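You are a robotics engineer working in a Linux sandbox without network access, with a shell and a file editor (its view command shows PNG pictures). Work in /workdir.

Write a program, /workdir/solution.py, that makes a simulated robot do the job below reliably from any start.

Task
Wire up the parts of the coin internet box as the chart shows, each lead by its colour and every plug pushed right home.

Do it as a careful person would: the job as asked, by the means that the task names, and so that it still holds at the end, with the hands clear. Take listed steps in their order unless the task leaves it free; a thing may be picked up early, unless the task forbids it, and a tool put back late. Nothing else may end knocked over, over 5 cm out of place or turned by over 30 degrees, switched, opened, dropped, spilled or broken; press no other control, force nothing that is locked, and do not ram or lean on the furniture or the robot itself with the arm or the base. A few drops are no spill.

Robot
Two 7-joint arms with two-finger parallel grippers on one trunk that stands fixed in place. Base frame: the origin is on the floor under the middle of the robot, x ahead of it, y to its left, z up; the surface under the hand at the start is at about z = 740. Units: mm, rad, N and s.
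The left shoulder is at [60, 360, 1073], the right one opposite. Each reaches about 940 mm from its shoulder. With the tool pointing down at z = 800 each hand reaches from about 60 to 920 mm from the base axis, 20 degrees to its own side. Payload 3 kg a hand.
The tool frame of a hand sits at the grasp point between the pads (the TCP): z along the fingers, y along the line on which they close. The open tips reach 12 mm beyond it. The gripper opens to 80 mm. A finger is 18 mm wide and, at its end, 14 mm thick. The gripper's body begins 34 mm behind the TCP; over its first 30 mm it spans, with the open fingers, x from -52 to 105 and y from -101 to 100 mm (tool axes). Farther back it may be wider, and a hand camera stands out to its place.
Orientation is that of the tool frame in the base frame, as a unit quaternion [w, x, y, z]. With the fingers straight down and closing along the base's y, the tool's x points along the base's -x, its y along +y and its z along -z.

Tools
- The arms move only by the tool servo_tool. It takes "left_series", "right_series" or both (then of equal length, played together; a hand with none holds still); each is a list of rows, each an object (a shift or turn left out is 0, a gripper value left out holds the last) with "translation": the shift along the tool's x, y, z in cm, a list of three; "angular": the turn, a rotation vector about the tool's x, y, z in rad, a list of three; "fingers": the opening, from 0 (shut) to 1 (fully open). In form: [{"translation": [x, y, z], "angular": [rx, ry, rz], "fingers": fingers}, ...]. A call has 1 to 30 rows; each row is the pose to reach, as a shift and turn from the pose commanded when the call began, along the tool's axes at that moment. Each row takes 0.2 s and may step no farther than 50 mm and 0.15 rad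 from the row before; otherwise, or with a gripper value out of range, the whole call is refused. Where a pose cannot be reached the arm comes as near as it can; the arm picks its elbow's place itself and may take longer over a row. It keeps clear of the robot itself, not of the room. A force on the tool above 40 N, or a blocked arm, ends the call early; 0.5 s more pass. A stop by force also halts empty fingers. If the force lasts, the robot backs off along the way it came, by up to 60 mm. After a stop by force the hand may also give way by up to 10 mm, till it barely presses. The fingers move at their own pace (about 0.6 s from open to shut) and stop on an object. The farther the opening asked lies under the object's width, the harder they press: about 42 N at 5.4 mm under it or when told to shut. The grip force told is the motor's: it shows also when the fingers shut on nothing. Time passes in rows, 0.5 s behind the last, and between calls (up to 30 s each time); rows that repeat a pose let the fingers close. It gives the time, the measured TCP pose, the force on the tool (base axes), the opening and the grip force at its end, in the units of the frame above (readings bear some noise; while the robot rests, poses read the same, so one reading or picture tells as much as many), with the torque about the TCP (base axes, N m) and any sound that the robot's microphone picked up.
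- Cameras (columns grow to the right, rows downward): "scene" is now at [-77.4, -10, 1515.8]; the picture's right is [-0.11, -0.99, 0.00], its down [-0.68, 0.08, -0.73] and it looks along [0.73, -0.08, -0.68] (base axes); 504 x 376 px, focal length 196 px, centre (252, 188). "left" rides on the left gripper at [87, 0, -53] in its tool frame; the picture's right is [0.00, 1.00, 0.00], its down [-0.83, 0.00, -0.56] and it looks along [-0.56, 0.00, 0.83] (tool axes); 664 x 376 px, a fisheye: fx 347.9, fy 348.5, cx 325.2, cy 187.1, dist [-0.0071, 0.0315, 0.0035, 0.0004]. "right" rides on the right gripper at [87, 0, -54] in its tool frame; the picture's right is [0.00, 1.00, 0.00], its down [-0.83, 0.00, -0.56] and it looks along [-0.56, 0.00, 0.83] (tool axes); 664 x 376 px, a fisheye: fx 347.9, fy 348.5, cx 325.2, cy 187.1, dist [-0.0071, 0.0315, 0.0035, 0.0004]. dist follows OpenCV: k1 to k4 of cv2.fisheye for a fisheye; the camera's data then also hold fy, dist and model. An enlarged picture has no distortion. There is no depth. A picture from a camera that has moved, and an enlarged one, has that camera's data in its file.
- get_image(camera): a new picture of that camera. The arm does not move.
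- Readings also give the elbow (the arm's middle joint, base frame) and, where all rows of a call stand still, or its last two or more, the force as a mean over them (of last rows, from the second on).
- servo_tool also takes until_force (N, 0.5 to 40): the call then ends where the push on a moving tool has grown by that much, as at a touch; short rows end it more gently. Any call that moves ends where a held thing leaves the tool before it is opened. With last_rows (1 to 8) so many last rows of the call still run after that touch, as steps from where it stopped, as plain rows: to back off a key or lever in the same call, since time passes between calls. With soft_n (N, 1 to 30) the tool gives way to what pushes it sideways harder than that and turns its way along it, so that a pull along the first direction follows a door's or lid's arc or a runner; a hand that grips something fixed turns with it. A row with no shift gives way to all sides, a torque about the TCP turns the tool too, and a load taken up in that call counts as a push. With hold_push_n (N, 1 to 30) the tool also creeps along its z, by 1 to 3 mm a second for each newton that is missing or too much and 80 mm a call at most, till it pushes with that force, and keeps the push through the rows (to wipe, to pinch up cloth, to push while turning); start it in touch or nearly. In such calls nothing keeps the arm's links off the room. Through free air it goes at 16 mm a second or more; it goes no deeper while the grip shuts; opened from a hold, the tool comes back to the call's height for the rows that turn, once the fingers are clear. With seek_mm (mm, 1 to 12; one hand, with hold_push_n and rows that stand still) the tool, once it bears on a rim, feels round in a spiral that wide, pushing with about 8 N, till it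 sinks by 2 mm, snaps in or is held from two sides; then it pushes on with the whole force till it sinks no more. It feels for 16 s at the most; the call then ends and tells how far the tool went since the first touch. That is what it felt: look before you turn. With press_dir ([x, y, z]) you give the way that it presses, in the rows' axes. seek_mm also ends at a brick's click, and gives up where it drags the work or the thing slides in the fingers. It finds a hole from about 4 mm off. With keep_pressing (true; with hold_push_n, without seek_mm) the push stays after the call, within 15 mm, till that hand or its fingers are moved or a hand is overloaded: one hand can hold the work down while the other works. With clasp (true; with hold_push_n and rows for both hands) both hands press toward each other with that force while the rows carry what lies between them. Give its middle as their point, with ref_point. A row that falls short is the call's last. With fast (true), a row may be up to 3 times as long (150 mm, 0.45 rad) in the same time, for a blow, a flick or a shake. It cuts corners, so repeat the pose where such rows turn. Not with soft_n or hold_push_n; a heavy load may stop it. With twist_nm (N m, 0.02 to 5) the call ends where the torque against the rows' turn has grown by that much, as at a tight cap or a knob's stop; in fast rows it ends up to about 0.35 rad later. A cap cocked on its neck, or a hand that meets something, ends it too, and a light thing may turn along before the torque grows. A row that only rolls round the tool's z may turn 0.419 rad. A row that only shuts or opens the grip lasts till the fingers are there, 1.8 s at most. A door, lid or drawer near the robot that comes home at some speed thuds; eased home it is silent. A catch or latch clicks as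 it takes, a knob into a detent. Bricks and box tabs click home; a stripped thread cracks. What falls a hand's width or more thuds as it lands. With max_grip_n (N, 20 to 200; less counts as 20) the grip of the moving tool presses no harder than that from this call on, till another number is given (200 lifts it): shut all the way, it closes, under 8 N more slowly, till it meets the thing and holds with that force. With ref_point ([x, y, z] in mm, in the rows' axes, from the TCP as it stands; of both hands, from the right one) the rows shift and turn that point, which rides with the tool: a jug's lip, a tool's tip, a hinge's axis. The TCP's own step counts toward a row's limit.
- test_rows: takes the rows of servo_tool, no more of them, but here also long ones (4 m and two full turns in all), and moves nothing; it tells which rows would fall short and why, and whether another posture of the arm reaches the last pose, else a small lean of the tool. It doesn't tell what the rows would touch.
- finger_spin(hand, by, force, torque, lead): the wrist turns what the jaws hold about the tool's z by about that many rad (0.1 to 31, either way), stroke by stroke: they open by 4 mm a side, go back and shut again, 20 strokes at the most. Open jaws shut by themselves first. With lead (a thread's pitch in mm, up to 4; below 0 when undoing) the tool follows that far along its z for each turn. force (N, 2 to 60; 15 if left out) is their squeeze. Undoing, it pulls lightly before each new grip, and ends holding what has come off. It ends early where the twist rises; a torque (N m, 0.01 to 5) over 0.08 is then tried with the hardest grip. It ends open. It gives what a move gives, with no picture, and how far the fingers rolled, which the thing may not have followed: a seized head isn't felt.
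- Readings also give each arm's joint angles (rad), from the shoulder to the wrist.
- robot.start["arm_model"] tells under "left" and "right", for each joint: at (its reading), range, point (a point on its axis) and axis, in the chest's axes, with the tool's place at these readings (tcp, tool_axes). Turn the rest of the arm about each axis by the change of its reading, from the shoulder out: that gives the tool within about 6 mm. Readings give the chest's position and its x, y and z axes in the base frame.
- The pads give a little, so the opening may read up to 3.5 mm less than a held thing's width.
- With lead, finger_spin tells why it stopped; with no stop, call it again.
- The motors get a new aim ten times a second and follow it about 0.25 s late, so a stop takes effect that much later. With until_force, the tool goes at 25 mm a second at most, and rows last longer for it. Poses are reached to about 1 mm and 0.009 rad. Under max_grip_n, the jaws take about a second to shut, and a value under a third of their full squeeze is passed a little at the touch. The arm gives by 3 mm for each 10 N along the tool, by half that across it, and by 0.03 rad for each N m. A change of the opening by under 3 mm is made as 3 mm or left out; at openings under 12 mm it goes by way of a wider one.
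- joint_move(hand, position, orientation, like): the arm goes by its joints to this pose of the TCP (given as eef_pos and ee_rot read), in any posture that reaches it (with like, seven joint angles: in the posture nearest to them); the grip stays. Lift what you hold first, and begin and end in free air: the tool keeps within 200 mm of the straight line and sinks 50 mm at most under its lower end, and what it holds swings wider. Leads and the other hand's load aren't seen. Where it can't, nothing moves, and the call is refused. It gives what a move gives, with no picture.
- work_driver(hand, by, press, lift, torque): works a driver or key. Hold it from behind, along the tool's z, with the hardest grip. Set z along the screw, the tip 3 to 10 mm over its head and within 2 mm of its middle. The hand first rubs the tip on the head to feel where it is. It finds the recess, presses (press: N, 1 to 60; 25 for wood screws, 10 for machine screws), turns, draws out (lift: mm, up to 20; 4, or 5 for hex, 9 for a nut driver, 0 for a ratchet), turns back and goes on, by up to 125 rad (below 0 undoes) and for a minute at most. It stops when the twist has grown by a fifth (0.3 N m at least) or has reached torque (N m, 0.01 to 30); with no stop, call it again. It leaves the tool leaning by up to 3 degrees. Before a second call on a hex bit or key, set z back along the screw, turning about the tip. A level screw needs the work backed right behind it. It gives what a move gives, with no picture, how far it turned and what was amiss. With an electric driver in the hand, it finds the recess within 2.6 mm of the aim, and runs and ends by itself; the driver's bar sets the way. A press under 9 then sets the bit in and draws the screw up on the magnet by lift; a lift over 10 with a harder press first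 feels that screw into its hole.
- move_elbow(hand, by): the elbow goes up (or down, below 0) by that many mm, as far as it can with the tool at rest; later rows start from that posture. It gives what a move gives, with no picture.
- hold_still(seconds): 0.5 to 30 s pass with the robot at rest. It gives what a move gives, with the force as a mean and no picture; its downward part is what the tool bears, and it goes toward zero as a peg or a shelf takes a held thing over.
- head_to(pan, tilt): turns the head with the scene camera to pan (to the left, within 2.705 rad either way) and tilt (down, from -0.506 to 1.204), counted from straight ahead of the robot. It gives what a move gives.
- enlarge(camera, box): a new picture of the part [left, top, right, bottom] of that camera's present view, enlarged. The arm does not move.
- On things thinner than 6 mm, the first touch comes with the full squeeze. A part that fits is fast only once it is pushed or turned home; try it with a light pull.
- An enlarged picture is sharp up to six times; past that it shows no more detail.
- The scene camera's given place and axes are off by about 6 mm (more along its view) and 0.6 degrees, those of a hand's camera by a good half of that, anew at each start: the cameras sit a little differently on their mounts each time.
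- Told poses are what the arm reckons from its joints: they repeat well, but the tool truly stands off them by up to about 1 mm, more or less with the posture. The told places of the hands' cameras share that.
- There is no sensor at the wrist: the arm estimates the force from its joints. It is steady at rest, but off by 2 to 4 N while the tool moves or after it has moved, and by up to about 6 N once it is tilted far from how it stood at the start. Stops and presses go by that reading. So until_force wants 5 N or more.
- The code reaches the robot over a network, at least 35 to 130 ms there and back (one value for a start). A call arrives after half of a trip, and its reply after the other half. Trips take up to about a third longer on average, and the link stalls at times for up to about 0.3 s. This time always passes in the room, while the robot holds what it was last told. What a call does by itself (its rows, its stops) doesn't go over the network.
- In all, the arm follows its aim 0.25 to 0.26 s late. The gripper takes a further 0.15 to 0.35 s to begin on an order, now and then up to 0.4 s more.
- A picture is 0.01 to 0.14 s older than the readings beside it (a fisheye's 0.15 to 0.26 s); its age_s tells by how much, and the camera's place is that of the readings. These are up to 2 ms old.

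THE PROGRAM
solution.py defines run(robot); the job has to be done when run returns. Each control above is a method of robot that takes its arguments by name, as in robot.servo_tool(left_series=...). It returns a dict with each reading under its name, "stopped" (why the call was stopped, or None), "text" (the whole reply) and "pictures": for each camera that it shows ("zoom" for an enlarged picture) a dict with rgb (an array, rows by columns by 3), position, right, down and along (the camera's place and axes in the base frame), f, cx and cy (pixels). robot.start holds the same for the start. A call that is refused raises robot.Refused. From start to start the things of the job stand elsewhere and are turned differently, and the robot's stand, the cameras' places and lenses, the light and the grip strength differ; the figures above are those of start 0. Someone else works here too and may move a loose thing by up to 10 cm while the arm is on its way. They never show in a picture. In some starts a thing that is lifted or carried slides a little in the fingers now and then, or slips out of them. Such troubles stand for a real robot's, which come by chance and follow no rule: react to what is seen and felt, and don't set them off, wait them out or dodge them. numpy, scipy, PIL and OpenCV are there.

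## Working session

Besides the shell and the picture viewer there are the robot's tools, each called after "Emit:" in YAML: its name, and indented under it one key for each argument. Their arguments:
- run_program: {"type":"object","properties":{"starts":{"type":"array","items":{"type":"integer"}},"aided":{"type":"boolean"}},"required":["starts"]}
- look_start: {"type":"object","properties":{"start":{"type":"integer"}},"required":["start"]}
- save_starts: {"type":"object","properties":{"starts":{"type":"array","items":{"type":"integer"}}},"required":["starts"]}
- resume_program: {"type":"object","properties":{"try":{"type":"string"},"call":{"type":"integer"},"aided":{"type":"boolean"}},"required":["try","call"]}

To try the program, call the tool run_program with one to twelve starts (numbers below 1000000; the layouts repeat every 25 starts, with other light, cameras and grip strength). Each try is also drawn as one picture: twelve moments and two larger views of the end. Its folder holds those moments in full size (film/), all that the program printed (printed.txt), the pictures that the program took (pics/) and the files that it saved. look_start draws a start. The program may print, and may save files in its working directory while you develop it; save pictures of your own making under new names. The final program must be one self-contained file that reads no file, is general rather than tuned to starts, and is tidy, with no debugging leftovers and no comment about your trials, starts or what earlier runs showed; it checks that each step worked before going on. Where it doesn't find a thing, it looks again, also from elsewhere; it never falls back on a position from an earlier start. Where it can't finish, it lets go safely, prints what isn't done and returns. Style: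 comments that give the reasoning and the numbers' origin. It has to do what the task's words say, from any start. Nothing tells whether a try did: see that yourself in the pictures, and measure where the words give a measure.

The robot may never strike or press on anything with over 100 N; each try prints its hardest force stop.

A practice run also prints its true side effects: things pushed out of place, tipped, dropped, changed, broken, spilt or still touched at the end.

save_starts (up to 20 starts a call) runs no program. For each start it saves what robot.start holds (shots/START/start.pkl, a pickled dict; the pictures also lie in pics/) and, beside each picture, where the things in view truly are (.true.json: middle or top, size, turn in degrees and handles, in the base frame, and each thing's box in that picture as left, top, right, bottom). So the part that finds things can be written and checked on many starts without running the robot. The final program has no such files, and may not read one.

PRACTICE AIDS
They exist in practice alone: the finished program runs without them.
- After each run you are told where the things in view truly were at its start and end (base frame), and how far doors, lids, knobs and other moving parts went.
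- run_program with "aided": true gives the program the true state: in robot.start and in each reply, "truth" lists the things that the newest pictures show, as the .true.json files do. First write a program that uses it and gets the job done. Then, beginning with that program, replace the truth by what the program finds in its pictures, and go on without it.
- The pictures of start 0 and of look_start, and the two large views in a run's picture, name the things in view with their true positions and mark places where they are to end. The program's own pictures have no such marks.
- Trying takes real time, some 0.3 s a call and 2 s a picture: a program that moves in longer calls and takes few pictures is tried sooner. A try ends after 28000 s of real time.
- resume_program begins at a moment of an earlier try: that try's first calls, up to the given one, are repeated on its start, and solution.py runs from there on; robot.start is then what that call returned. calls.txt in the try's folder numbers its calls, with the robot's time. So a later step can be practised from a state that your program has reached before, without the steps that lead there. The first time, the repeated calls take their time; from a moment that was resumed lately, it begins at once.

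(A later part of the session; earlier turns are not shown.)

```bash
cd /workdir; cat src/6_plan.py
```

```text
# ------------------------------------------------------------------ planning

# pose and opening are those of the grip; goal is a socket, or the pose at which to let go, after the poses in way.
Step = namedtuple("Step", "cost action plug hand pose opening goal way", defaults=[()])

MARGIN = 1.3  # least gap to anything fixed; the calibrated hand is good to under 1 mm
CARRY = 62.0  # lift that takes a held plug over the seated ones, whose tops are at 50
SHIFT = 26.0  # lift that takes it over lying plugs; no more, since its cable drags what lies on it

# Side grips as (pitch, TCP behind the body's front, cost).  The hand leans so that it clears the
# boxes' faces, but beyond 33 its camera meets the table.  Only the steep grip clears the antenna.
SIDE_GRIPS = ((25, 18.0, 0.0), (28, 21.0, 0.3), (31, 23.8, 0.6))
# Heights of the pads' lowest edge: deep for a firm hold, or just over a loose cable.
SIDE_HEIGHTS = ((2.8, 0.0), (4.8, 0.5))
# End-to-end pinches as (extra yaw, pitch, the pads' lowest edge short of the plug's axis, cost).
# The steeper ones reach nearer the boxes; the last turn the camera away over their tops.
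PINCHES = ((0, 25, 3.5, 0.0), (0, 29, 3.5, 0.3), (0, 33, 3.5, 0.8), (0, 33, 5.0, 1.5), (0, 35, 6.0, 2.5),
           (180, -33, 4.0, 3.0), (180, -36, 5.5, 3.5))
PINCH_HEIGHT, PINCH_OPENING = 8.8, 64.0  # the pads pass over cables, and round a plug 52 long
# A plug held end to end rolls as the hand's pitch changes; past 41 degrees it falls on its face.
ROLLS, ROLL_ANGLE = ((0, 33, 3.5, 0.0), (180, -37, 3.5, 0.0)), 70.0
# Held by its sides at this height and pitch, a plug stands square to its taut cable, which keeps 65 degrees of that.
BEND_HEIGHT, BEND_PITCH = 170.0, -45.0

# Places where a plug may be put, all within the survey's pictures.
SPOT_X, SPOT_Y = np.arange(-216.0, -7, 8), np.arange(-636.0, 441, 12)
SPOTS = np.array(list(itertools.product(SPOT_X, SPOT_Y)))


def nearest_spots(places):
    return (np.abs(places[:, :1] - SPOT_X).argmin(1) * len(SPOT_Y) + np.abs(places[:, 1:2] - SPOT_Y).argmin(1))


def way_down(pose):
    """Waypoints to just over a grip, coming from the robot's side to stay off the boxes."""
    return [shifted(pose, x=-35, z=85), shifted(pose, x=-6, z=32), shifted(pose, z=15)]


def way_across(pose, goal):
    """From a grip on the table to just over the pose at which to let go."""
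    way = [shifted(pose, x=-3, z=12), shifted(pose, x=-12, z=SHIFT)]
    if pose[0] > -53:  # straight out first, since turning takes room
        way.append(np.r_[-65.0, way[-1][1:]])
    return [*way, shifted(goal, z=SHIFT), shifted(goal, z=9)]


def room_to_turn(pose, height):
    """That pose at a height, and far enough out for the hand to turn and face the boxes.

    Turned beyond a right angle, its camera stands out toward them.
    """
    return np.r_[min(pose[0] - 6, OPEN_X - 8 - 0.6 * max(abs(pose[3]) - 90, 0)), pose[1], height, pose[3:]]


def way_to_socket(pose, ready):
    """From a side grip on the table to the pose ready in front of a socket."""
    over, facing = room_to_turn(pose, pose[2] + CARRY), np.r_[-95.0, ready[1], pose[2] + CARRY, ready[3:]]
    return [shifted(pose, z=15), shifted(pose, x=-6, z=32), over, facing, shifted(ready, x=-8, z=8), ready]


def hold_of(plug, pose):
    """Where the middle of the plug is in the tool once the jaws have centred it."""
    return (plug.place - pose[:3]) @ tool_axes(pose) * (1, 0, 1)


def home_pose(step):
    return pose_with(hold_of(step.plug, step.pose), seated(step.goal).place, 0.0, step.pose[4])


def heading_of(way):
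    return np.degrees(np.arctan2(way[..., 1], way[..., 0]))


def run_of(cable, index):
    """The direction of a traced cable at one of its points."""
    way = cable[index + 2] - cable[max(index - 2, 0)]
    return way / np.linalg.norm(way)


def buckling(push):
    """The cost of pushing a cable that far along itself.  It follows a pull, but a push bends it in some direction."""
    return (np.clip(push - 20, 0, None) / 48) ** 2


def chain_of(cable, index, unseen):
    """Links of a cable from its point at index back to its plug.  unseen: cable between the two that wasn't traced."""
    beyond = np.linspace(0, unseen + HALF_BODY + RELIEF, int(unseen / 24) + 2)[1:]
    return [*cable[index::-4], *(cable[0] + np.outer(beyond, -run_of(cable, 0)))]


def trailing(chain, goals):
    """Where the far end of a chain ends up when its first link is drawn straight to each goal."""
    links = [np.tile(point, (len(goals), 1)) for point in chain]
    for share in np.linspace(0, 1, 13)[1:]:
        links[0] = chain[0] + share * (goals - chain[0])
        for n in range(1, len(chain)):
            links[n] = tethered(links[n], links[n - 1], np.linalg.norm(chain[n] - chain[n - 1]))
    return links[-1]


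def cheapest(steps, is_possible):
    return next(filter(is_possible, sorted(steps, key=lambda step: step.cost)), None)


class Planner:
    """Chooses the next step for one look at the table.

    Costs are in no unit: 1 is a slight drawback, and 10 a likely failure.
    """

    def __init__(self, table, history):
        self.table, self.arms, self.history = table, table.arms, history
        places = {socket: np.array([table.edge, socket.y]) for socket in table.open}  # for plugs not seen
        places.update({self.socket_for(plug): plug.place[:2].copy() for plug in table.plugs})
        on_top = {(colour, plug.colour) for plug in table.plugs for colour in table.lying_on(plug)}
        self.outlook = Outlook(places, on_top, table.edge)
        self.prospects = functools.cache(self.prospects)
        self.missing = list(self.missing_plugs())
        self.hanging = [plug for plug in self.missing if plug.place[0] < table.edge + 35]

    def socket_for(self, plug):
        """A lead's left plug goes to its left socket, so that the cable doesn't cross itself."""
        def alike(things):
            return [thing for thing in things if (thing.colour, thing.kind) == (plug.colour, plug.kind)]

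        sockets, twins = alike(self.table.open), [twin for twin in alike(self.table.plugs) if twin is not plug]
        if twins:
            return sockets[0] if plug.place[1] > twins[0].place[1] else sockets[-1]
        return min(sockets, key=lambda socket: abs(socket.y - plug.place[1]))

    def prospects(self, socket):
        """How the trouble to come would grow if the plug for that socket were moved to each of SPOTS."""
        now, colour = self.outlook, socket.colour
        places = {**now.places, socket: SPOTS}
        for twin in now.leads[colour] - {socket}:
            places[twin] = shoved(places[twin], SPOTS, span_of(colour), now.slack(colour))
        on_top = now.on_top | {(colour, other) for other in CABLE_LENGTH}
        return Outlook(places, on_top, now.edge).after() - now.after()

    def past(self, plug, action, since=0):
        """The earlier steps of that kind that left the plug where it is."""
        return [step for step in self.history[since:] if step.action == action and step.plug.colour == plug.colour
                and np.linalg.norm(step.plug.place - plug.place) < 14]

    def on_its_side(self, plug):
        """Whether a grip has shown it to lie so, and nothing was done about that since."""
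        cures = [number for number, step in enumerate(self.history)
                 if step.action in ("roll", "bend") and step.plug.colour == plug.colour]
        return bool(self.past(plug, "on its side", since=max(cures, default=0)))

    def count(self, plug, action):
        """How often that was done to its lead."""
        return sum(step.action == action and step.plug.colour == plug.colour for step in self.history)

    def fits(self, pose, opening, but=None):
        """Whether the hand can come down to that pose."""
        plugs = [plug for plug in (*self.table.plugs, *self.table.half_in.values()) if plug is not but]
        way = [pose, shifted(pose, z=5), shifted(pose, z=10), *way_down(pose), np.mean(way_down(pose)[:2], 0)]
        return all(self.arms.clearance(at, opening, plugs) >= MARGIN for at in way)

    def priced(self, step):
        """Adds the cost of cables in the way, and of earlier tries, the more so the more alike they were."""
        tries = sum(2.0 + 2.0 * (past.hand == step.hand) * ((np.abs(past.pose - step.pose).max() < (20, 2.5)).sum())
                    for past in self.past(step.plug, step.action))
        cables = self.table.clutter(step.pose, step.opening) + self.table.overhang(step.pose, step.opening)
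        return step._replace(cost=step.cost + tries + cables + self.table.caught(step))

    # Steps that end in a socket.

    def side_grips(self, plug, socket, hands):
        """Ways to take a plug by its sides, camera behind it, that also work at its socket."""
        for hand, askew, (pitch, back, lean_cost), (height, height_cost) in itertools.product(
                hands, (0, 12, -12, 24, -24), SIDE_GRIPS, SIDE_HEIGHTS):
            # The jaws square up a plug that lies askew, about the middle of the pads' touch.
            yaw = wrist_yaw(hand, plug.heading + askew)
            touch = plug.place + turn(plug.heading)[:, 0] * (HALF_BODY - back + 3)
            pose = pose_with(PAD_EDGE, (0, 0, height), yaw, pitch)
            pose[:2] = (touch - 3 * turn(yaw)[:, 0])[:2]
            step = Step(lean_cost + height_cost + (askew / 17) ** 2, "plug in", plug, hand, pose, None, socket)
            strain = self.arms.strain(hand, pose) + self.arms.strain(hand, home_pose(step))
            if np.isfinite(strain) and self.arms.clearance(home_pose(step), plug.kind.width + 8) >= MARGIN:
                for room, room_cost in ((16, 0.0), (8, 0.6)):
                    opening = plug.kind.width + room + 30 * abs(np.sin(np.radians(askew)))
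                    yield step._replace(cost=step.cost + room_cost + strain, opening=opening)

    def plug_in(self, plug, hands=HANDS):
        """The best way to plug it in straight from where it lies, or None."""
        steps = map(self.priced, self.side_grips(plug, self.socket_for(plug), hands))
        return cheapest(steps, lambda step: self.fits(step.pose, step.opening))

    def press(self, socket):
        """The best way to take hold of a plug that stands in its socket, or None."""
        plug, steps = self.table.half_in[socket], []
        if socket in self.arms.seated and self.past(plug, "press"):  # once is enough for a latched one
            return None
        for hand, (pitch, back, cost) in itertools.product(HANDS, SIDE_GRIPS):
            pose = pose_with(PAD_EDGE, (0, socket.y, SOCKET_Z - 3.2), 0.0, pitch)
            pose[0] = plug.place[0] + HALF_BODY - back
            cost += self.arms.strain(hand, pose) + 3 * len(self.past(plug, "press"))
            step = Step(cost, "press", plug, hand, pose, plug.kind.width + 12, socket)
            if np.isfinite(cost) and self.arms.clearance(home_pose(step), step.opening) >= MARGIN:
                steps.append(step)
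        return cheapest(steps, lambda step: self.fits(step.pose, step.opening))

    # Steps that end on the table.

    def mess(self, plug, spots):
        """How bad each spot is to lie on: it should be bare, away from other plugs and well on the table."""
        table, brink = self.table, self.table.edge - spots[:, 0]
        around = np.array(list(itertools.product((-14, 0, 14), (-24, -8, 8, 24))))
        others = np.min([gaps for name, gaps in table.gaps.items() if name != tint(plug.colour)], 0)
        costs = (np.clip(8 - others[cells(spots[:, None] + around)], 0, 8).mean(1) / 2
                 + np.clip(brink + 70, 0, None) / 18 + np.clip(brink + 35, 0, None) / 5)
        for other in table.plugs:
            if other is not plug:
                costs += np.clip(65 - np.linalg.norm(spots - other.place[:2], axis=1), 0, None) / 16
        return costs

    def spot_costs(self, plug, spots):
        """How bad each spot is as a new place for that plug, which should also ease what is to come."""
        costs = (self.mess(plug, spots) + np.clip(spots[:, 0] - OPEN_X + 8, 0, 30) / 30
                 + self.prospects(self.socket_for(plug))[nearest_spots(spots)])
        least = 25 * (1 + len(self.past(plug, "fetch")))  # if its cable has drawn it back before, it must go farther
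        return np.where(np.linalg.norm(spots - plug.place[:2], axis=1) < least, np.inf, costs)

    def tether(self, colour, places, height, length):
        """Infinite where that much cable won't reach, with 25 to spare, from the lead's fixed end to a place."""
        anchor = self.table.anchor(colour)
        if anchor is None:
            return 0.0
        stretch = np.hypot(np.linalg.norm(places - anchor[:2], axis=1), anchor[2] - height)
        return np.where(stretch > length - 25, np.inf, 0)

    def carry_costs(self, plug, start, goals, length):
        """What it does to the rest if a point of that plug's cable is carried from start to each goal.

        length is the cable from that point on to the lead's other end.
        """
        table, anchor = self.table, self.table.anchor(plug.colour)
        costs = np.linalg.norm(goals - start, axis=1) / 150 + self.tether(plug.colour, goals, 0, length)
        end = start if anchor is None else np.array([KNEE_X, anchor[1]])
        for twin in table.plugs:
            if twin.colour == plug.colour and twin is not plug:
                place, reach = twin.place[:2], length + HALF_BODY + RELIEF
                end = shoved(place, goals, reach, reach - np.linalg.norm(place - start))
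                # Shoved along the board, it may end right against it, where no grip fits.
                jammed = (place[0] > -60) & ((end - place) @ (place - start) > 0)
                costs += np.clip(np.linalg.norm(end - place, axis=1) / 40, 0, 1) * (self.mess(twin, end) + 4 * jammed)
        for other in table.plugs:  # the cable should not be laid over them
            if other.colour != plug.colour:
                costs += np.clip(4 - distance_to_line(other.place[:2], [goals, tethered(end, goals, 250)]) / 7, 0, 2.5)
        return costs

    def can_carry(self, step):
        return self.fits(step.goal, step.opening, step.plug) and all(
            self.arms.clearance(at, step.opening) >= MARGIN for at in np.linspace(*step.way[-3:-1], 6))

    def first_with_goal(self, grips, with_goal):
        """The best of the few cheapest grips that fit and have somewhere to go, or None."""
        grips = sorted(map(self.priced, grips), key=lambda step: step.cost)
        grips = itertools.islice((step for step in grips if self.fits(step.pose, step.opening)), 8)
        return cheapest(itertools.islice(filter(None, map(with_goal, grips)), 3), bool)

    def pinches(self, action, plug, hands, sides, kinds, height):
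        """Ways to take a plug end to end: the hand then lies along the boxes."""
        for hand, side, askew, (flip, pitch, short, cost) in itertools.product(
                hands, sides, (0, 7, -7, 14, -14), kinds):
            lean = plug.heading + side
< truncated lines 269-276 >
...  """A pinch with the best pose to put its plug down at, or None.

        That is a good spot from which a side grip works.  The plug is turned somewhat
        toward the boxes, because its cable turns it back when it is let go.
        """
        table, plug, socket = self.table, step.plug, self.socket_for(step.plug)
        place, heading = plug.place[:2], np.sign(plug.heading) * max(min(abs(plug.heading), 68), abs(plug.heading) - 55)
        back, backs = (places - (HALF_BODY + RELIEF) * turn(facing)[:2, 0]
                       for places, facing in ((place, plug.heading), (SPOTS, heading)))
        costs = (self.spot_costs(plug, SPOTS) + self.carry_costs(plug, back, backs, CABLE_LENGTH[plug.colour])
                 + buckling((place - SPOTS) @ turn(plug.heading)[:2, 0])
                 + table.hurdles(place, SPOTS) + table.winds(plug, place, SPOTS))
        costs[near_boxes(SPOTS) | (SPOTS[:, 0] < table.edge + 40)] = np.inf
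        middle, height, pitch = plug.place, plug.place[2], step.pose[4]
        if step.action == "roll":  # it is let go just over the table, since the pads then lie beside it
            middle, height = np.r_[place, plug.kind.width / 2], plug.kind.width / 2 + 3.5
            pitch -= np.sign(pitch) * ROLL_ANGLE
        hold = (middle - step.pose[:3]) @ tool_axes(step.pose)
        for best in np.argsort(costs)[:200]:
            goal = pose_with(hold, (*SPOTS[best], height), step.pose[3] + heading - plug.heading, pitch)
            whole = step._replace(cost=step.cost + costs[best] + self.arms.strain(step.hand, goal),
                                  goal=goal, way=way_across(step.pose, goal))
            if np.isfinite(whole.cost) and self.can_carry(whole):
                settled = Plug(plug.colour, plug.kind, (*SPOTS[best], plug.place[2]), heading + np.sign(heading) * 15)
                if any(self.arms.clearance(grip.pose, grip.opening) >= MARGIN
                       for grip in self.side_grips(settled, socket, HANDS)):
                    return whole
        return None

    def fetch(self, plug, hands=HANDS):
        """The best way to carry it to a better place, or None."""
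        return self.first_with_goal(self.pinches("fetch", plug, hands, (90, -90), PINCHES, PINCH_HEIGHT),
                                    self.with_resting_place)

    def roll(self, plug, hands=HANDS):
        """The best way to roll it off its side, or None.  If its cable has rolled it back, the other way."""
        side, height = 90 * (-1) ** self.count(plug, "roll"), plug.kind.width / 2 + 2.9  # the pads just miss the cone
        return self.first_with_goal(self.pinches("roll", plug, hands, [side], ROLLS, height), self.with_resting_place)

    def with_bend_goal(self, step):
        """A side grip with the best way to bend the cable at the plug, and the pose to put it down at, or None.

        The cable is drawn out straight, and as far across the other end's axis as the wrist
        turns, which spares that latch.  It is put down straight too, or it would spring away.
        """
        table, plug, pose = self.table, step.plug, step.pose
        anchor, place, length = table.anchor(plug.colour), plug.place[:2], CABLE_LENGTH[plug.colour]
        spare = length + HALF_BODY + RELIEF - np.linalg.norm(SPOTS - anchor[:2], axis=1)
        spots = SPOTS[(np.abs(spare - 40) < 6) & (SPOTS[:, 0] < OPEN_X - 20) & (SPOTS[:, 0] > table.edge + 60)]
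        turns, askews = wrapped(heading_of(spots - anchor[:2]) - pose[3]), np.arange(-90, 91, 10)
        costs = (self.mess(plug, spots) + table.hurdles(place, spots) + table.winds(plug, place, spots)
                 + np.where(np.abs(turns) < 140, (turns / 90) ** 2, np.inf))  # more might be the wrong way round
        costs, hold = costs[:, None] + (askews / 35) ** 2, hold_of(plug, pose)
        neck = hold - (HALF_BODY + RELIEF) * turn(pose[3])[:, 0] @ tool_axes(pose)
        slack = np.sqrt(length ** 2 - (BEND_HEIGHT - anchor[2]) ** 2) - 35
        for best, askew in sorted(np.ndindex(costs.shape), key=costs.__getitem__):
            yaw = pose[3] + turns[best] + askews[askew]
            top = np.r_[anchor[:2] + slack * turn(yaw)[:2, 0], BEND_HEIGHT]
            goal = pose_with(hold, (*spots[best], plug.place[2]), yaw, pose[4])
            way = [shifted(pose, x=-3, z=12), shifted(pose, x=-12, z=45), pose_with(neck, top, yaw, pose[4]),
                   pose_with(neck, top, yaw, BEND_PITCH), shifted(goal, z=45), shifted(goal, z=9)]
            cost = step.cost + costs[best, askew] + sum(self.arms.strain(step.hand, at) for at in (*way[2:4], goal))
            whole = step._replace(cost=cost, goal=goal, way=way)
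            if np.isfinite(cost) and self.can_carry(whole):
                return whole
        return None

    def bend(self, plug, hands=HANDS):
        """The best way to bend it nose down on its cable, or None."""
        grips = [step._replace(action="bend") for step in self.side_grips(plug, self.socket_for(plug), hands)]
        steps = [self.first_with_goal([step for step in grips if step.hand == hand], self.with_bend_goal)
                 for hand in hands]
        return cheapest(filter(None, steps), bool)

    def lay_flat(self, plug):
        """The best cure for a plug on its side, or None.

        A loose lead simply rolls over.  With its other end in, the cable would spring back.  But it keeps
        a sharp bend, and a bend can't stand upright on the table: it topples, and rolls the plug with it.
        """
        return (self.table.anchor(plug.colour) is not None and self.bend(plug)) or self.roll(plug)

    def cable_from(self, plug):
        """Its cable as traced, and how much of it is unseen before that.  A plug that wasn't found has no match."""
        if plug.match:
            return self.table.cable_of(plug), 0.0
        cable = self.table.cable_to_missing(plug.colour)[::-1]
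        return cable, max(CABLE_LENGTH[plug.colour] - len(cable) * STRIDE, 10)

    def cable_grips(self, action, plug, cable, hands):
        """Ways to take a cable that lies on the table, fingers upright; goal tells at which of its points."""
        # The nearer to its plug, the surer the result, above all if the plug is to be lifted.
        indices, far = (range(3, 50, 2), 60) if action == "tug" else ((0, 1, 2, *range(3, 30, 2)), 15)
        for index, hand, flip, askew in itertools.product(indices, hands, (0, 180), (0, 25, -25)):
            if index < len(cable) - 2 and self.table.gaps[tint(plug.colour)][cells(cable[index])] < 1:
                yaw = wrist_yaw(hand, heading_of(run_of(cable, index)) + 180 + flip + askew)
                pose = np.r_[cable[index], PAD_EDGE[2] + MARGIN + 0.1, yaw, 0.0]
                cost = index * STRIDE / far + (askew / 25) ** 2 + self.arms.strain(hand, pose)
                if np.isfinite(cost) and pose[0] > self.table.edge:
                    yield Step(cost, action, plug, hand, pose, 24.0, index)
                    if not askew:
                        yield Step(cost + 0.8, action, plug, hand, pose, 14.0, index)

    def with_tug_goal(self, step, cable, unseen):
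        """A cable grip with the best pose to draw it to, or None."""
        plug, index, start = step.plug, step.goal, step.pose[:2]
        chain, run = chain_of(cable, index, unseen), run_of(cable, index)
        goals = SPOTS[::2][(np.linalg.norm(SPOTS[::2] - start, axis=1) < 260) & (np.abs(SPOTS[::2, 1] + 80) < 480)]
        ways, length = goals - start, CABLE_LENGTH[plug.colour] - index * STRIDE - unseen
        swings = np.clip(wrapped(heading_of(ways) - heading_of(run)), -50, 50)  # the jaws turn toward the pull
        # What trails is less sure than what is carried, so the goal has to be good for a tenth more or less.
        costs = (np.mean([self.spot_costs(plug, trailing(chain, start + share * ways)) for share in (0.9, 1.1)], 0)
                 + self.carry_costs(plug, start, goals, length)
                 + buckling(0.7 * ways @ run) + np.clip(-ways @ run, 0, None) / 15  # and the plug isn't pushed
                 + self.table.hurdles(start, goals))
        # The next 100 of cable stand stiffly ahead of the jaws.  If a loose plug goes
        # over the edge that way, it takes the whole lead with it once that is let go.
        ahead = min(length + 2 * HALF_BODY + RELIEF, 100) * (self.table.anchor(plug.colour) is None)
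        outward = np.clip(-ahead * np.cos(np.radians(heading_of(run) + swings)), 0, None)
        costs[goals[:, 0] - outward < self.table.edge + 40] = np.inf
        for best in np.argsort(costs)[:150]:
            goal = np.r_[goals[best], step.pose[2] + 3, step.pose[3] + swings[best], 0.0]
            whole = step._replace(cost=step.cost + costs[best] + self.arms.strain(step.hand, goal),
                                  goal=goal, way=way_across(step.pose, goal))
            if np.isfinite(whole.cost) and self.can_carry(whole):
                return whole
        return None

    def tug(self, plug, hands=HANDS):
        """The best way to draw it into the open by its cable, or None."""
        cable, unseen = self.cable_from(plug)
        return self.first_with_goal(self.cable_grips("tug", plug, cable, hands),
                                    lambda step: self.with_tug_goal(step, cable, unseen))

    def with_haul_goal(self, step, cable, unseen):
        """A cable grip with the best way to haul up the plug that hangs from it, or None.

        Merely drawn, the plug would slide along the edge.  So it is lifted till it
        dangles, and then trails behind the hand as that comes down along the table.
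        """
        plug, index, start = step.plug, step.goal, step.pose[:2]
        run, length = run_of(cable, index), CABLE_LENGTH[plug.colour] - index * STRIDE - unseen
        lift, side = min(index * STRIDE + unseen + HALF_BODY + RELIEF, 230), np.copysign(1, run[1])
        spots = SPOTS[~near_boxes(SPOTS) & (SPOTS[:, 0] > self.table.edge + 70)]
        spots = spots[np.abs(spots[:, 1] - start[1]) < 260]
        tops, goals = spots + (0, 0.3 * side * lift), spots + (0, side * lift)
        costs = (self.spot_costs(plug, spots) + self.carry_costs(plug, start, goals, length)
                 + self.tether(plug.colour, tops, lift, length) + buckling(0.7 * (goals - start) @ run))
        yaw = step.pose[3] + wrapped(90 * side - heading_of(run))
        for best in np.argsort(costs)[:150]:
            top, goal = (np.r_[place[best], step.pose[2] + z, yaw, 0.0] for place, z in ((tops, lift + 10), (goals, 3)))
            whole = step._replace(cost=step.cost + costs[best] + self.arms.strain(step.hand, goal), goal=goal,
                                  way=[shifted(step.pose, z=12), shifted(step.pose, z=45), top, shifted(goal, z=9)])
            if np.isfinite(whole.cost) and self.can_carry(whole):
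                return whole
        return None

    def haul(self, plug, hands=HANDS):
        """The best way to bring it back from over the table's edge, or None."""
        cable, unseen = self.cable_from(plug)
        return self.first_with_goal(self.cable_grips("haul", plug, cable, hands),
                                    lambda step: self.with_haul_goal(step, cable, unseen))

    def missing_plugs(self):
        """A stand-in, where its cable was last seen, for each plug that should lie loose and wasn't found."""
        found = {self.socket_for(plug) for plug in self.table.plugs}
        for colour, socket in {socket.colour: socket for socket in self.table.open if socket not in found}.items():
            cable = self.table.cable_to_missing(colour)
            if len(cable) > 2:
                yield Plug(colour, socket.kind, (*cable[-1], 6.0), 0.0)

    # The choice.

    def choose(self):
        """The best step of all, or None."""
        table, outlook = self.table, self.outlook
        options = [(-20, self.press(socket)) for socket in table.half_in]
        # A plug that hangs over the edge comes first.  One that is hidden may yet be uncovered.
        options += [(-30, self.haul(plug)) if plug in self.hanging else (8, self.tug(plug)) for plug in self.missing]
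        # A plug under another lead had better wait, and one at the brink had better not.
        delay = {plug: 8 * plug.covered - max(table.edge + 22 - plug.place[0], 0) / 2 for plug in table.plugs}
        stuck = set()
        for plug in table.plugs:
            socket, step = self.socket_for(plug), None if self.on_its_side(plug) else self.plug_in(plug)
            trouble = outlook.starting_with(socket) - outlook.after()
            trouble += table.winds(plug, plug.place[:2], (-95, socket.y), (-30, socket.y))
            options.append((trouble + delay[plug], step))
            if step is None or step.cost > 5:
                stuck.add(plug)

        def best():
            return min(((rank + step.cost, step) for rank, step in options if step),
                       key=lambda pair: pair[0], default=(np.inf, None))

        for plug in table.plugs:
            # A move that has to be made anyway is no loss; by the boxes, the outlook already counts it.
            # Every move of a lead makes the next one dearer, so that they come to an end.  And a lead
            # that is let go while its other end hangs may slide off the table.
            moves = sum(step.plug.colour == plug.colour and step.action != "plug in" for step in self.history)
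            rank = (MOVE_COST * (plug not in stuck or near_boxes(plug.place)) + moves / 2
                    + 20 * any(twin.colour == plug.colour for twin in self.hanging))
            if rank + self.prospects(self.socket_for(plug)).min() + min(delay[plug], 0) < best()[0] - 1:
                step = self.lay_flat(plug) if self.on_its_side(plug) else self.fetch(plug)
                if step and (plug in stuck or step.cost + delay[plug] < -1):  # unless it has to be, only for a gain
                    options.append((rank + delay[plug], step))
                if plug in stuck:
                    options.append((rank + (6 if self.on_its_side(plug) else 1.5), self.tug(plug)))
        return best()[1]

    def revise(self, step):
        """The same kind of step by the same hand, planned again on what a closer look showed."""
        if step.action == "press":
            return step
        again = getattr(self, step.action.replace(" ", "_"))(step.plug, [step.hand])
        if again is None and step.action in BY_CABLE:
            # A cable in the air shows elsewhere from near by, which breaks its trace.
            place = self.table.nearest_on_cable(step.plug.colour, step.pose[:2])
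            if place is not None and self.fits(np.r_[place, step.pose[2:]], step.opening):
                return step._replace(pose=np.r_[place, step.pose[2:]])
        if again is None or (again.cost > step.cost + 6 and not self.past(step.plug, step.action)):
            raise Setback(f"from near by, the {step.plug.colour} lead can't be gripped as planned")
        return again
```

```bash
cd /workdir; cat src/7_work.py
```

```text
# ---------------------------------------------------------------- the steps

GENTLE = (9.0, 18.0)  # N; pushes that leave the plug as it is in the jaws, even on a socket's rim
FIRM = (27.0, 33.0)  # N; a latch takes 5 to 25, a stop overshoots by 3, and the robot stops at 40
UNDER = 16.0  # a plug held this far under its socket leaves the socket in view
HIGH = 215.0  # from this height on, the whole hand is over the tallest box
MOST_STEPS = 50
# Ways to slip out from under a hooked lead, as changes of pose: back, to each side, and turning.
ESCAPES = ((-10, 0, 0, 0, 0), (-70, 0, 0, 0, 0), (-20, 90, 0, 0, 0), (-20, -150, 0, 0, 0),
           (-20, 60, 0, 50, -30), (0, 0, 0, -100, 0))


def other(hand):
    return HANDS[1 - HANDS.index(hand)]


def parked(arms, hand):
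    """High up before its own shoulder, out of the other arm's way."""
    return np.r_[-230.0, arms.shoulder(hand)[1] + 70 * SIDE[hand], 400.0, 0.0, -20.0]


def come_closer(arms, table, step):
    """Parks the other hand and looks at the grip from near by, as steeply as the arm's reach allows."""
    hand, spot = step.hand, np.r_[step.pose[:2], 6.0]
    views = [camera_facing(spot, 300, pitch, above=14) for pitch in (-12, -4, 4, 12, 20)]
    views = [np.r_[min(view[0], -70), view[1], max(view[2], HIGH), view[3:]] for view in views]
    view = min(views, key=lambda view: arms.strain(hand, view))
    arms.move({other(hand): [parked(arms, other(hand))]})
    arms.move({hand: [view]}, rest=True)
    if step.action != "press":
        table.look_closer(hand, spot, step.plug)


def check_reach(arms, step):
    goal = home_pose(step) if isinstance(step.goal, Socket) else step.goal
    if not arms.can_follow(step.hand, [way_down(step.pose)[0], step.pose, shifted(goal, x=-30, z=20), goal]):
        raise Setback(f"the {step.plug.colour} lead is out of the {step.hand} arm's reach")


def take(arms, step):
    """Comes down round the plug or cable, feeling its way, and shuts lightly.  Returns the opening."""
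    hand, above = step.hand, way_down(step.pose)
    arms.move({hand: [np.r_[min(above[0][0], OPEN_X - 25), above[0][1], HIGH, above[0][3:]]]}, step.opening, rest=True)
    arms.move({hand: above})
    # The pads should end a little over the table.  For a cable they go as low as they can,
    # which may be on another cable that runs under it.
    deeper, higher = (0.6, 6.0) if step.action in BY_CABLE else (0.0, 2.5)
    arms.feel(hand, shifted(step.pose, z=-deeper), TOUCH, 2.0)
    if arms.tool(hand)[0][2] > step.pose[2] + higher:
        raise Setback(f"the fingers landed on something by the {step.plug.colour} lead")
    return arms.grip(hand, 0, 20)


def reads_as(opening, width, tolerance):
    """Whether the jaws, at their full squeeze, hold a thing that wide.  The pads give 0.8."""
    return abs(opening + 0.8 - width) < tolerance


def put_down(arms, hand, pose, opening):
    """Lowers what the hand holds till it touches the table, and lets go."""
    arms.feel(hand, shifted(pose, z=0.5), TOUCH, 2.0)
    arms.grip(hand, opening)


def pinch_again(arms, step, rise):
    arms.grip(step.hand, step.opening, 20)
    arms.feel(step.hand, shifted(arms.pose(step.hand), z=rise), TOUCH, 2.0)
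    return arms.grip(step.hand, 0, 20)


def bend(arms, step):
    """Lifts a plug that lies on its side, turns it nose down and draws its cable taut, which bends that at the plug."""
    hand, (*way, bent, over, low) = step.hand, step.way
    take(arms, step)
    width = arms.grip(hand, 0)
    if not reads_as(width, step.plug.kind.height, 0.7):
        raise Setback(f"the {step.plug.colour} plug is no longer on its side")
    arms.move({hand: [*way, bent]}, until_force=SNAG)
    arms.feel(hand, shifted(bent, *(60 * turn(bent[3])[:, 0])), TOUCH, 2.0)
    arms.arrived(hand)
    arms.move({hand: [bent, over, low]})
    put_down(arms, hand, step.goal, step.opening + 10)  # with room to topple


def relocate(arms, step):
    """Moves a plug, by itself or by its cable.  A light grip is enough for that."""
    hand, width = step.hand, take(arms, step)
    # A pinch reads 27 on the body and up to 52 on tip and cone.  A cable reads 3, and its cone up to 8.
    # Tip and cone hold badly, so try for the body higher up, unless it lies on its side, with the tip as high.
    if width > 31 and step.action == "fetch":
        width = pinch_again(arms, step, 3.0)
        if width < 20:
            width = pinch_again(arms, step, -3.0)
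    if not (1 < width < (9 if step.action == "haul" else 6) if step.action in BY_CABLE else width > 20):
        raise Setback(f"the grip on the {step.plug.colour} lead reads {width:.1f} mm")
    arms.move({hand: step.way}, until_force=SNAG)
    put_down(arms, hand, step.goal, step.opening)


def push(arms, hand, home, forces):
    """Pushes the held plug toward home with one force after another; returns whether its latch clicked.

    A plug may sit some mm off along the fingers, so a push ends by force, not at a place.
    """
    def push_with(force, beyond):
        # The arm gives 1 mm for 3.3 N, so the hand itself never gets more than beyond past home.
        arms.feel(hand, shifted(home, x=beyond + force / 3.3), force, 13 / force)

    for force in forces:
        push_with(force, 4)
        if "snap" in str(arms.reading.get("heard")):
            push_with(np.clip(force, GENTLE[-1], FIRM[0]).item(), 6)  # it clicks 2 mm before it is right home
            return True
        if arms.opening(hand) < 8:
            raise Setback("the plug slipped out of the jaws")
    return False


def draw_back(arms, hand, x):
    """Draws the held plug straight back to that x, if it is farther in."""
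    pose = arms.pose(hand)
    if pose[0] > x + 3:
        arms.feel(hand, np.r_[x, pose[1:]], 35.0, 2.0)
        arms.arrived(hand)


def insert(arms, hand, homes, tip):
    """Feels for the hole at each of the home poses in turn; returns the one at which the plug latched, or None.

    On the rim a plug stops a tip's length short of home.  In the hole it gets as far
    as the latch, 4 to 6 mm short, and only there is it pushed firmly.
    """
    def poke(home):
        draw_back(arms, hand, home[0] - tip - 8)
        arms.move({hand: [shifted(home, x=-tip - 8)]})
        return push(arms, hand, home, GENTLE)

    shorts = []
    for home in homes:
        if poke(home):
            return home
        shorts.append(home[0] - arms.tool(hand)[0][0])
        if min(shorts) < max(tip, *shorts) - 2.5:
            deepest = homes[np.argmin(shorts)]
            return deepest if (deepest is not home and poke(deepest)) or push(arms, hand, deepest, FIRM) else None
    return None


def aim_at(arms, hand, plug, socket, hold, again):
    """Home poses to try, the likeliest first, from one picture of both the held plug and its socket."""
    (place, axes), pitch = arms.tool(hand), arms.pose(hand)[4]
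    view = arms.look(hand, seated(socket).place - (20, 0, 7), 26)
    target, hole = seated(socket).place, find_socket(view, socket, (3, 3))
    if hole is not None:
        target += hole - (0, socket.y, SOCKET_Z)
    held = Plug(plug.colour, plug.kind, place + axes @ hold, 0.0)
    rear = find_rear_edge(view, held)
    # A shadow can pass for the front edge.  If that has misled once, a raised plug's nose was on the table.
    front = 0.0 if again and rear > 2.5 else find_front_edge(view, held, socket, rear)
    # A plug whose cable held its back up was taken nose down; the hand leans to level it.
    # The two edges give the tilt about 1 degree too large, and a hole takes 3 degrees.
    droop = np.degrees(np.arctan((rear - front) / (2 * HALF_BODY - 1))) - 1
    droop = min(droop, 12) if droop > 3 else 0
    seen = pose_with(hold + (front + HALF_BODY * np.tan(np.radians(droop))) * axes[2], target, 0.0, pitch + droop)
    # The jaws centre a plug sideways, but its height in them may be 6 mm off.  In case
    # the picture misleads, other heights follow; a hole takes 1.5 mm either way.
    rises = sorted((front + 2.2 * n for n in range(-6, 7) if n or droop), key=abs)[:5]
    return [seen, *(pose_with(hold + rise * axes[2], target, 0.0, pitch) for rise in rises)]


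def plug_in(arms, step):
    """Takes a plug from the table, or one that is half in, and pushes it home."""
    hand, plug, socket = step.hand, step.plug, step.goal
    take(arms, step)  # a plug that lies tilted tumbles into place, which would jolt the hand at the full squeeze
    width = arms.grip(hand, 0)
    if not reads_as(width, plug.kind.width, 1.3):
        arms.tried.discard(socket)
        on_side = reads_as(width, plug.kind.height, 0.7)
        raise (OnItsSide if on_side else Setback)(f"the grip on the {plug.colour} plug reads {width:.1f} mm")
    hold = hold_of(plug, arms.pose(hand))
    home = pose_with(hold, seated(socket).place, 0.0, step.pose[4])
    ready = shifted(home, x=-plug.kind.tip - 8, z=-UNDER)
    if step.action == "plug in":
        arms.move({hand: way_to_socket(arms.pose(hand), ready)}, until_force=SNAG)
    latched_at = None
    if socket in arms.seated:  # a latch that still holds doesn't click again
        push(arms, hand, home, GENTLE + FIRM[:1])
        latched_at = home
    elif step.action == "press" and push(arms, hand, home, GENTLE + FIRM):
        latched_at = home
    for again in (False, True):
        if latched_at is None:
            draw_back(arms, hand, ready[0])
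            arms.move({hand: [ready]}, rest=True, until_force=SNAG)
            if abs(arms.opening(hand) - width) > 1:
                raise Setback(f"the {plug.colour} plug slipped")
            arms.tried.add(socket)
            latched_at = insert(arms, hand, aim_at(arms, hand, plug, socket, hold, again), plug.kind.tip)
    if latched_at is None:
        draw_back(arms, hand, ready[0])
        raise Setback(f"the {plug.colour} plug did not latch in {socket.name}")
    arms.seated.add(socket)
    arms.latches[socket] += 1
    # Take the push off before the jaws open, or the hand would spring into the box.
    arms.servo({hand: [np.r_[arms.tool(hand)[0][0] - 0.5, latched_at[1:]]] * 2})
    arms.grip(hand, plug.kind.width + 10)
    arms.move({hand: [shifted(arms.pose(hand), x=-3, z=14), shifted(arms.pose(hand), x=-15, z=35)]},
              but=socket, until_force=SNAG)


def let_go(arms, step):
    """After a setback: lays whatever the hand still holds back where it came from, and opens it."""
    hand, pose = step.hand, arms.pose(step.hand)
    if arms.reading[f"{hand}_gripper_force"] < 5:
        return
    rest = step.pose
    if step.action == "press":  # it came from the socket; it goes on the table before it
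        rest = np.r_[OPEN_X, rest[1], rest[2] - SOCKET_Z + 6.5, rest[3:]]
    try:
        if arms.opening(hand) > 1 and np.linalg.norm((pose - step.pose)[:3]) > 6:
            level = rest[2] + (CARRY if isinstance(step.goal, Socket) else SHIFT)
            out = np.r_[min(pose[0], -95 if abs(pose[3]) < 30 else OPEN_X - 8), pose[1], level, pose[3:]]
            over = room_to_turn(rest, level)
            if np.linalg.norm((pose - rest)[:2]) < 15:
                out = over = pose
            arms.move({hand: [out, over, *way_down(rest)[1:]]}, until_force=SNAG + 6)
            put_down(arms, hand, rest, step.opening)
    finally:
        arms.grip(hand, step.opening)


def lift_clear(arms, hand, force):
    """Takes an empty hand up out of the leads, unless one pulls on it with that force."""
    pose = arms.pose(hand)
    if pose[2] < 75:
        arms.move({hand: [shifted(pose, x=-3, z=14), np.r_[pose[0] - 10, pose[1], 80, pose[3:]]]}, until_force=force)
    if pose[2] < HIGH - 5:
        # Wide open, the fingers can't carry a plug off between them.
        top = np.r_[min(pose[0] - 20, OPEN_X - 25), pose[1], max(pose[2], 150), pose[3:]]
        arms.move({hand: [top, np.r_[top[:2], HIGH, top[3:]]]}, FULL_OPENING, until_force=force)


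def rise(arms, hand):
    """Lifts the hand clear.  If it has hooked a lead, it slackens that and slips out to some side."""
    for escape in ESCAPES:
        try:
            return lift_clear(arms, hand, SNAG)
        except Setback as setback:
            print("Setback:", setback)
        pose = arms.pose(hand)
        low = np.r_[pose[:2], min(pose[2] + 14, 85), pose[3:]]
        with contextlib.suppress(Setback):
            arms.move({hand: [low, low + escape]}, 30 if pose[2] > 75 else None, until_force=SNAG)
    return lift_clear(arms, hand, 30)  # at worst that pulls a plug out, which the next look shows


def stand_over_table(arms, postures):
    """Brings both hands to their survey poses, undoing any twist that the arms have taken on."""
    for hand in HANDS:
        rise(arms, hand)
    try:
        arms.move({hand: [survey_pose(hand)] for hand in HANDS}, FULL_OPENING, rest=True)
        twisted = [hand for hand in postures if np.abs(arms.joints(hand) - postures[hand]).max() > 1.0]
    except Setback:
        twisted = list(postures)
    for hand in twisted:
        arms.take_posture(hand, survey_pose(hand), postures[hand])
    if twisted:
        arms.move({hand: [survey_pose(hand)] for hand in HANDS}, rest=True)


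def wire_up(arms):
    arms.move({hand: [survey_pose(hand)] for hand in HANDS}, rest=True)
    postures, history, edge, idle = {hand: arms.joints(hand) for hand in HANDS}, [], None, 0
    while len(history) < MOST_STEPS and idle < 3:
        table = Table(arms, edge)
        planner, edge = Planner(table, history), table.edge
        step = planner.choose()
        if step is None and len(arms.seated) == len(SOCKETS):
            return
        if step is None:
            idle += 1
        else:
            try:
                come_closer(arms, table, step)
                step = planner.revise(step)
                check_reach(arms, step)
                {"plug in": plug_in, "press": plug_in, "bend": bend}.get(step.action, relocate)(arms, step)
            except (Setback, arms.robot.Refused) as setback:
                print("Setback:", setback)
                with contextlib.suppress(Setback):
                    let_go(arms, step)
                if isinstance(setback, OnItsSide):
                    step = step._replace(action="on its side")
            history.append(step)
        stand_over_table(arms, postures)


def run(robot):
    arms = Arms(robot)
    try:
        calibrate(arms)
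        wire_up(arms)
    except (Setback, robot.Refused) as setback:
        print("Stopped:", setback)
    undone = [socket.name for socket in SOCKETS if socket not in arms.seated]
    print("Not plugged in: " + ", ".join(undone) if undone else "All nine plugs are home.")
```

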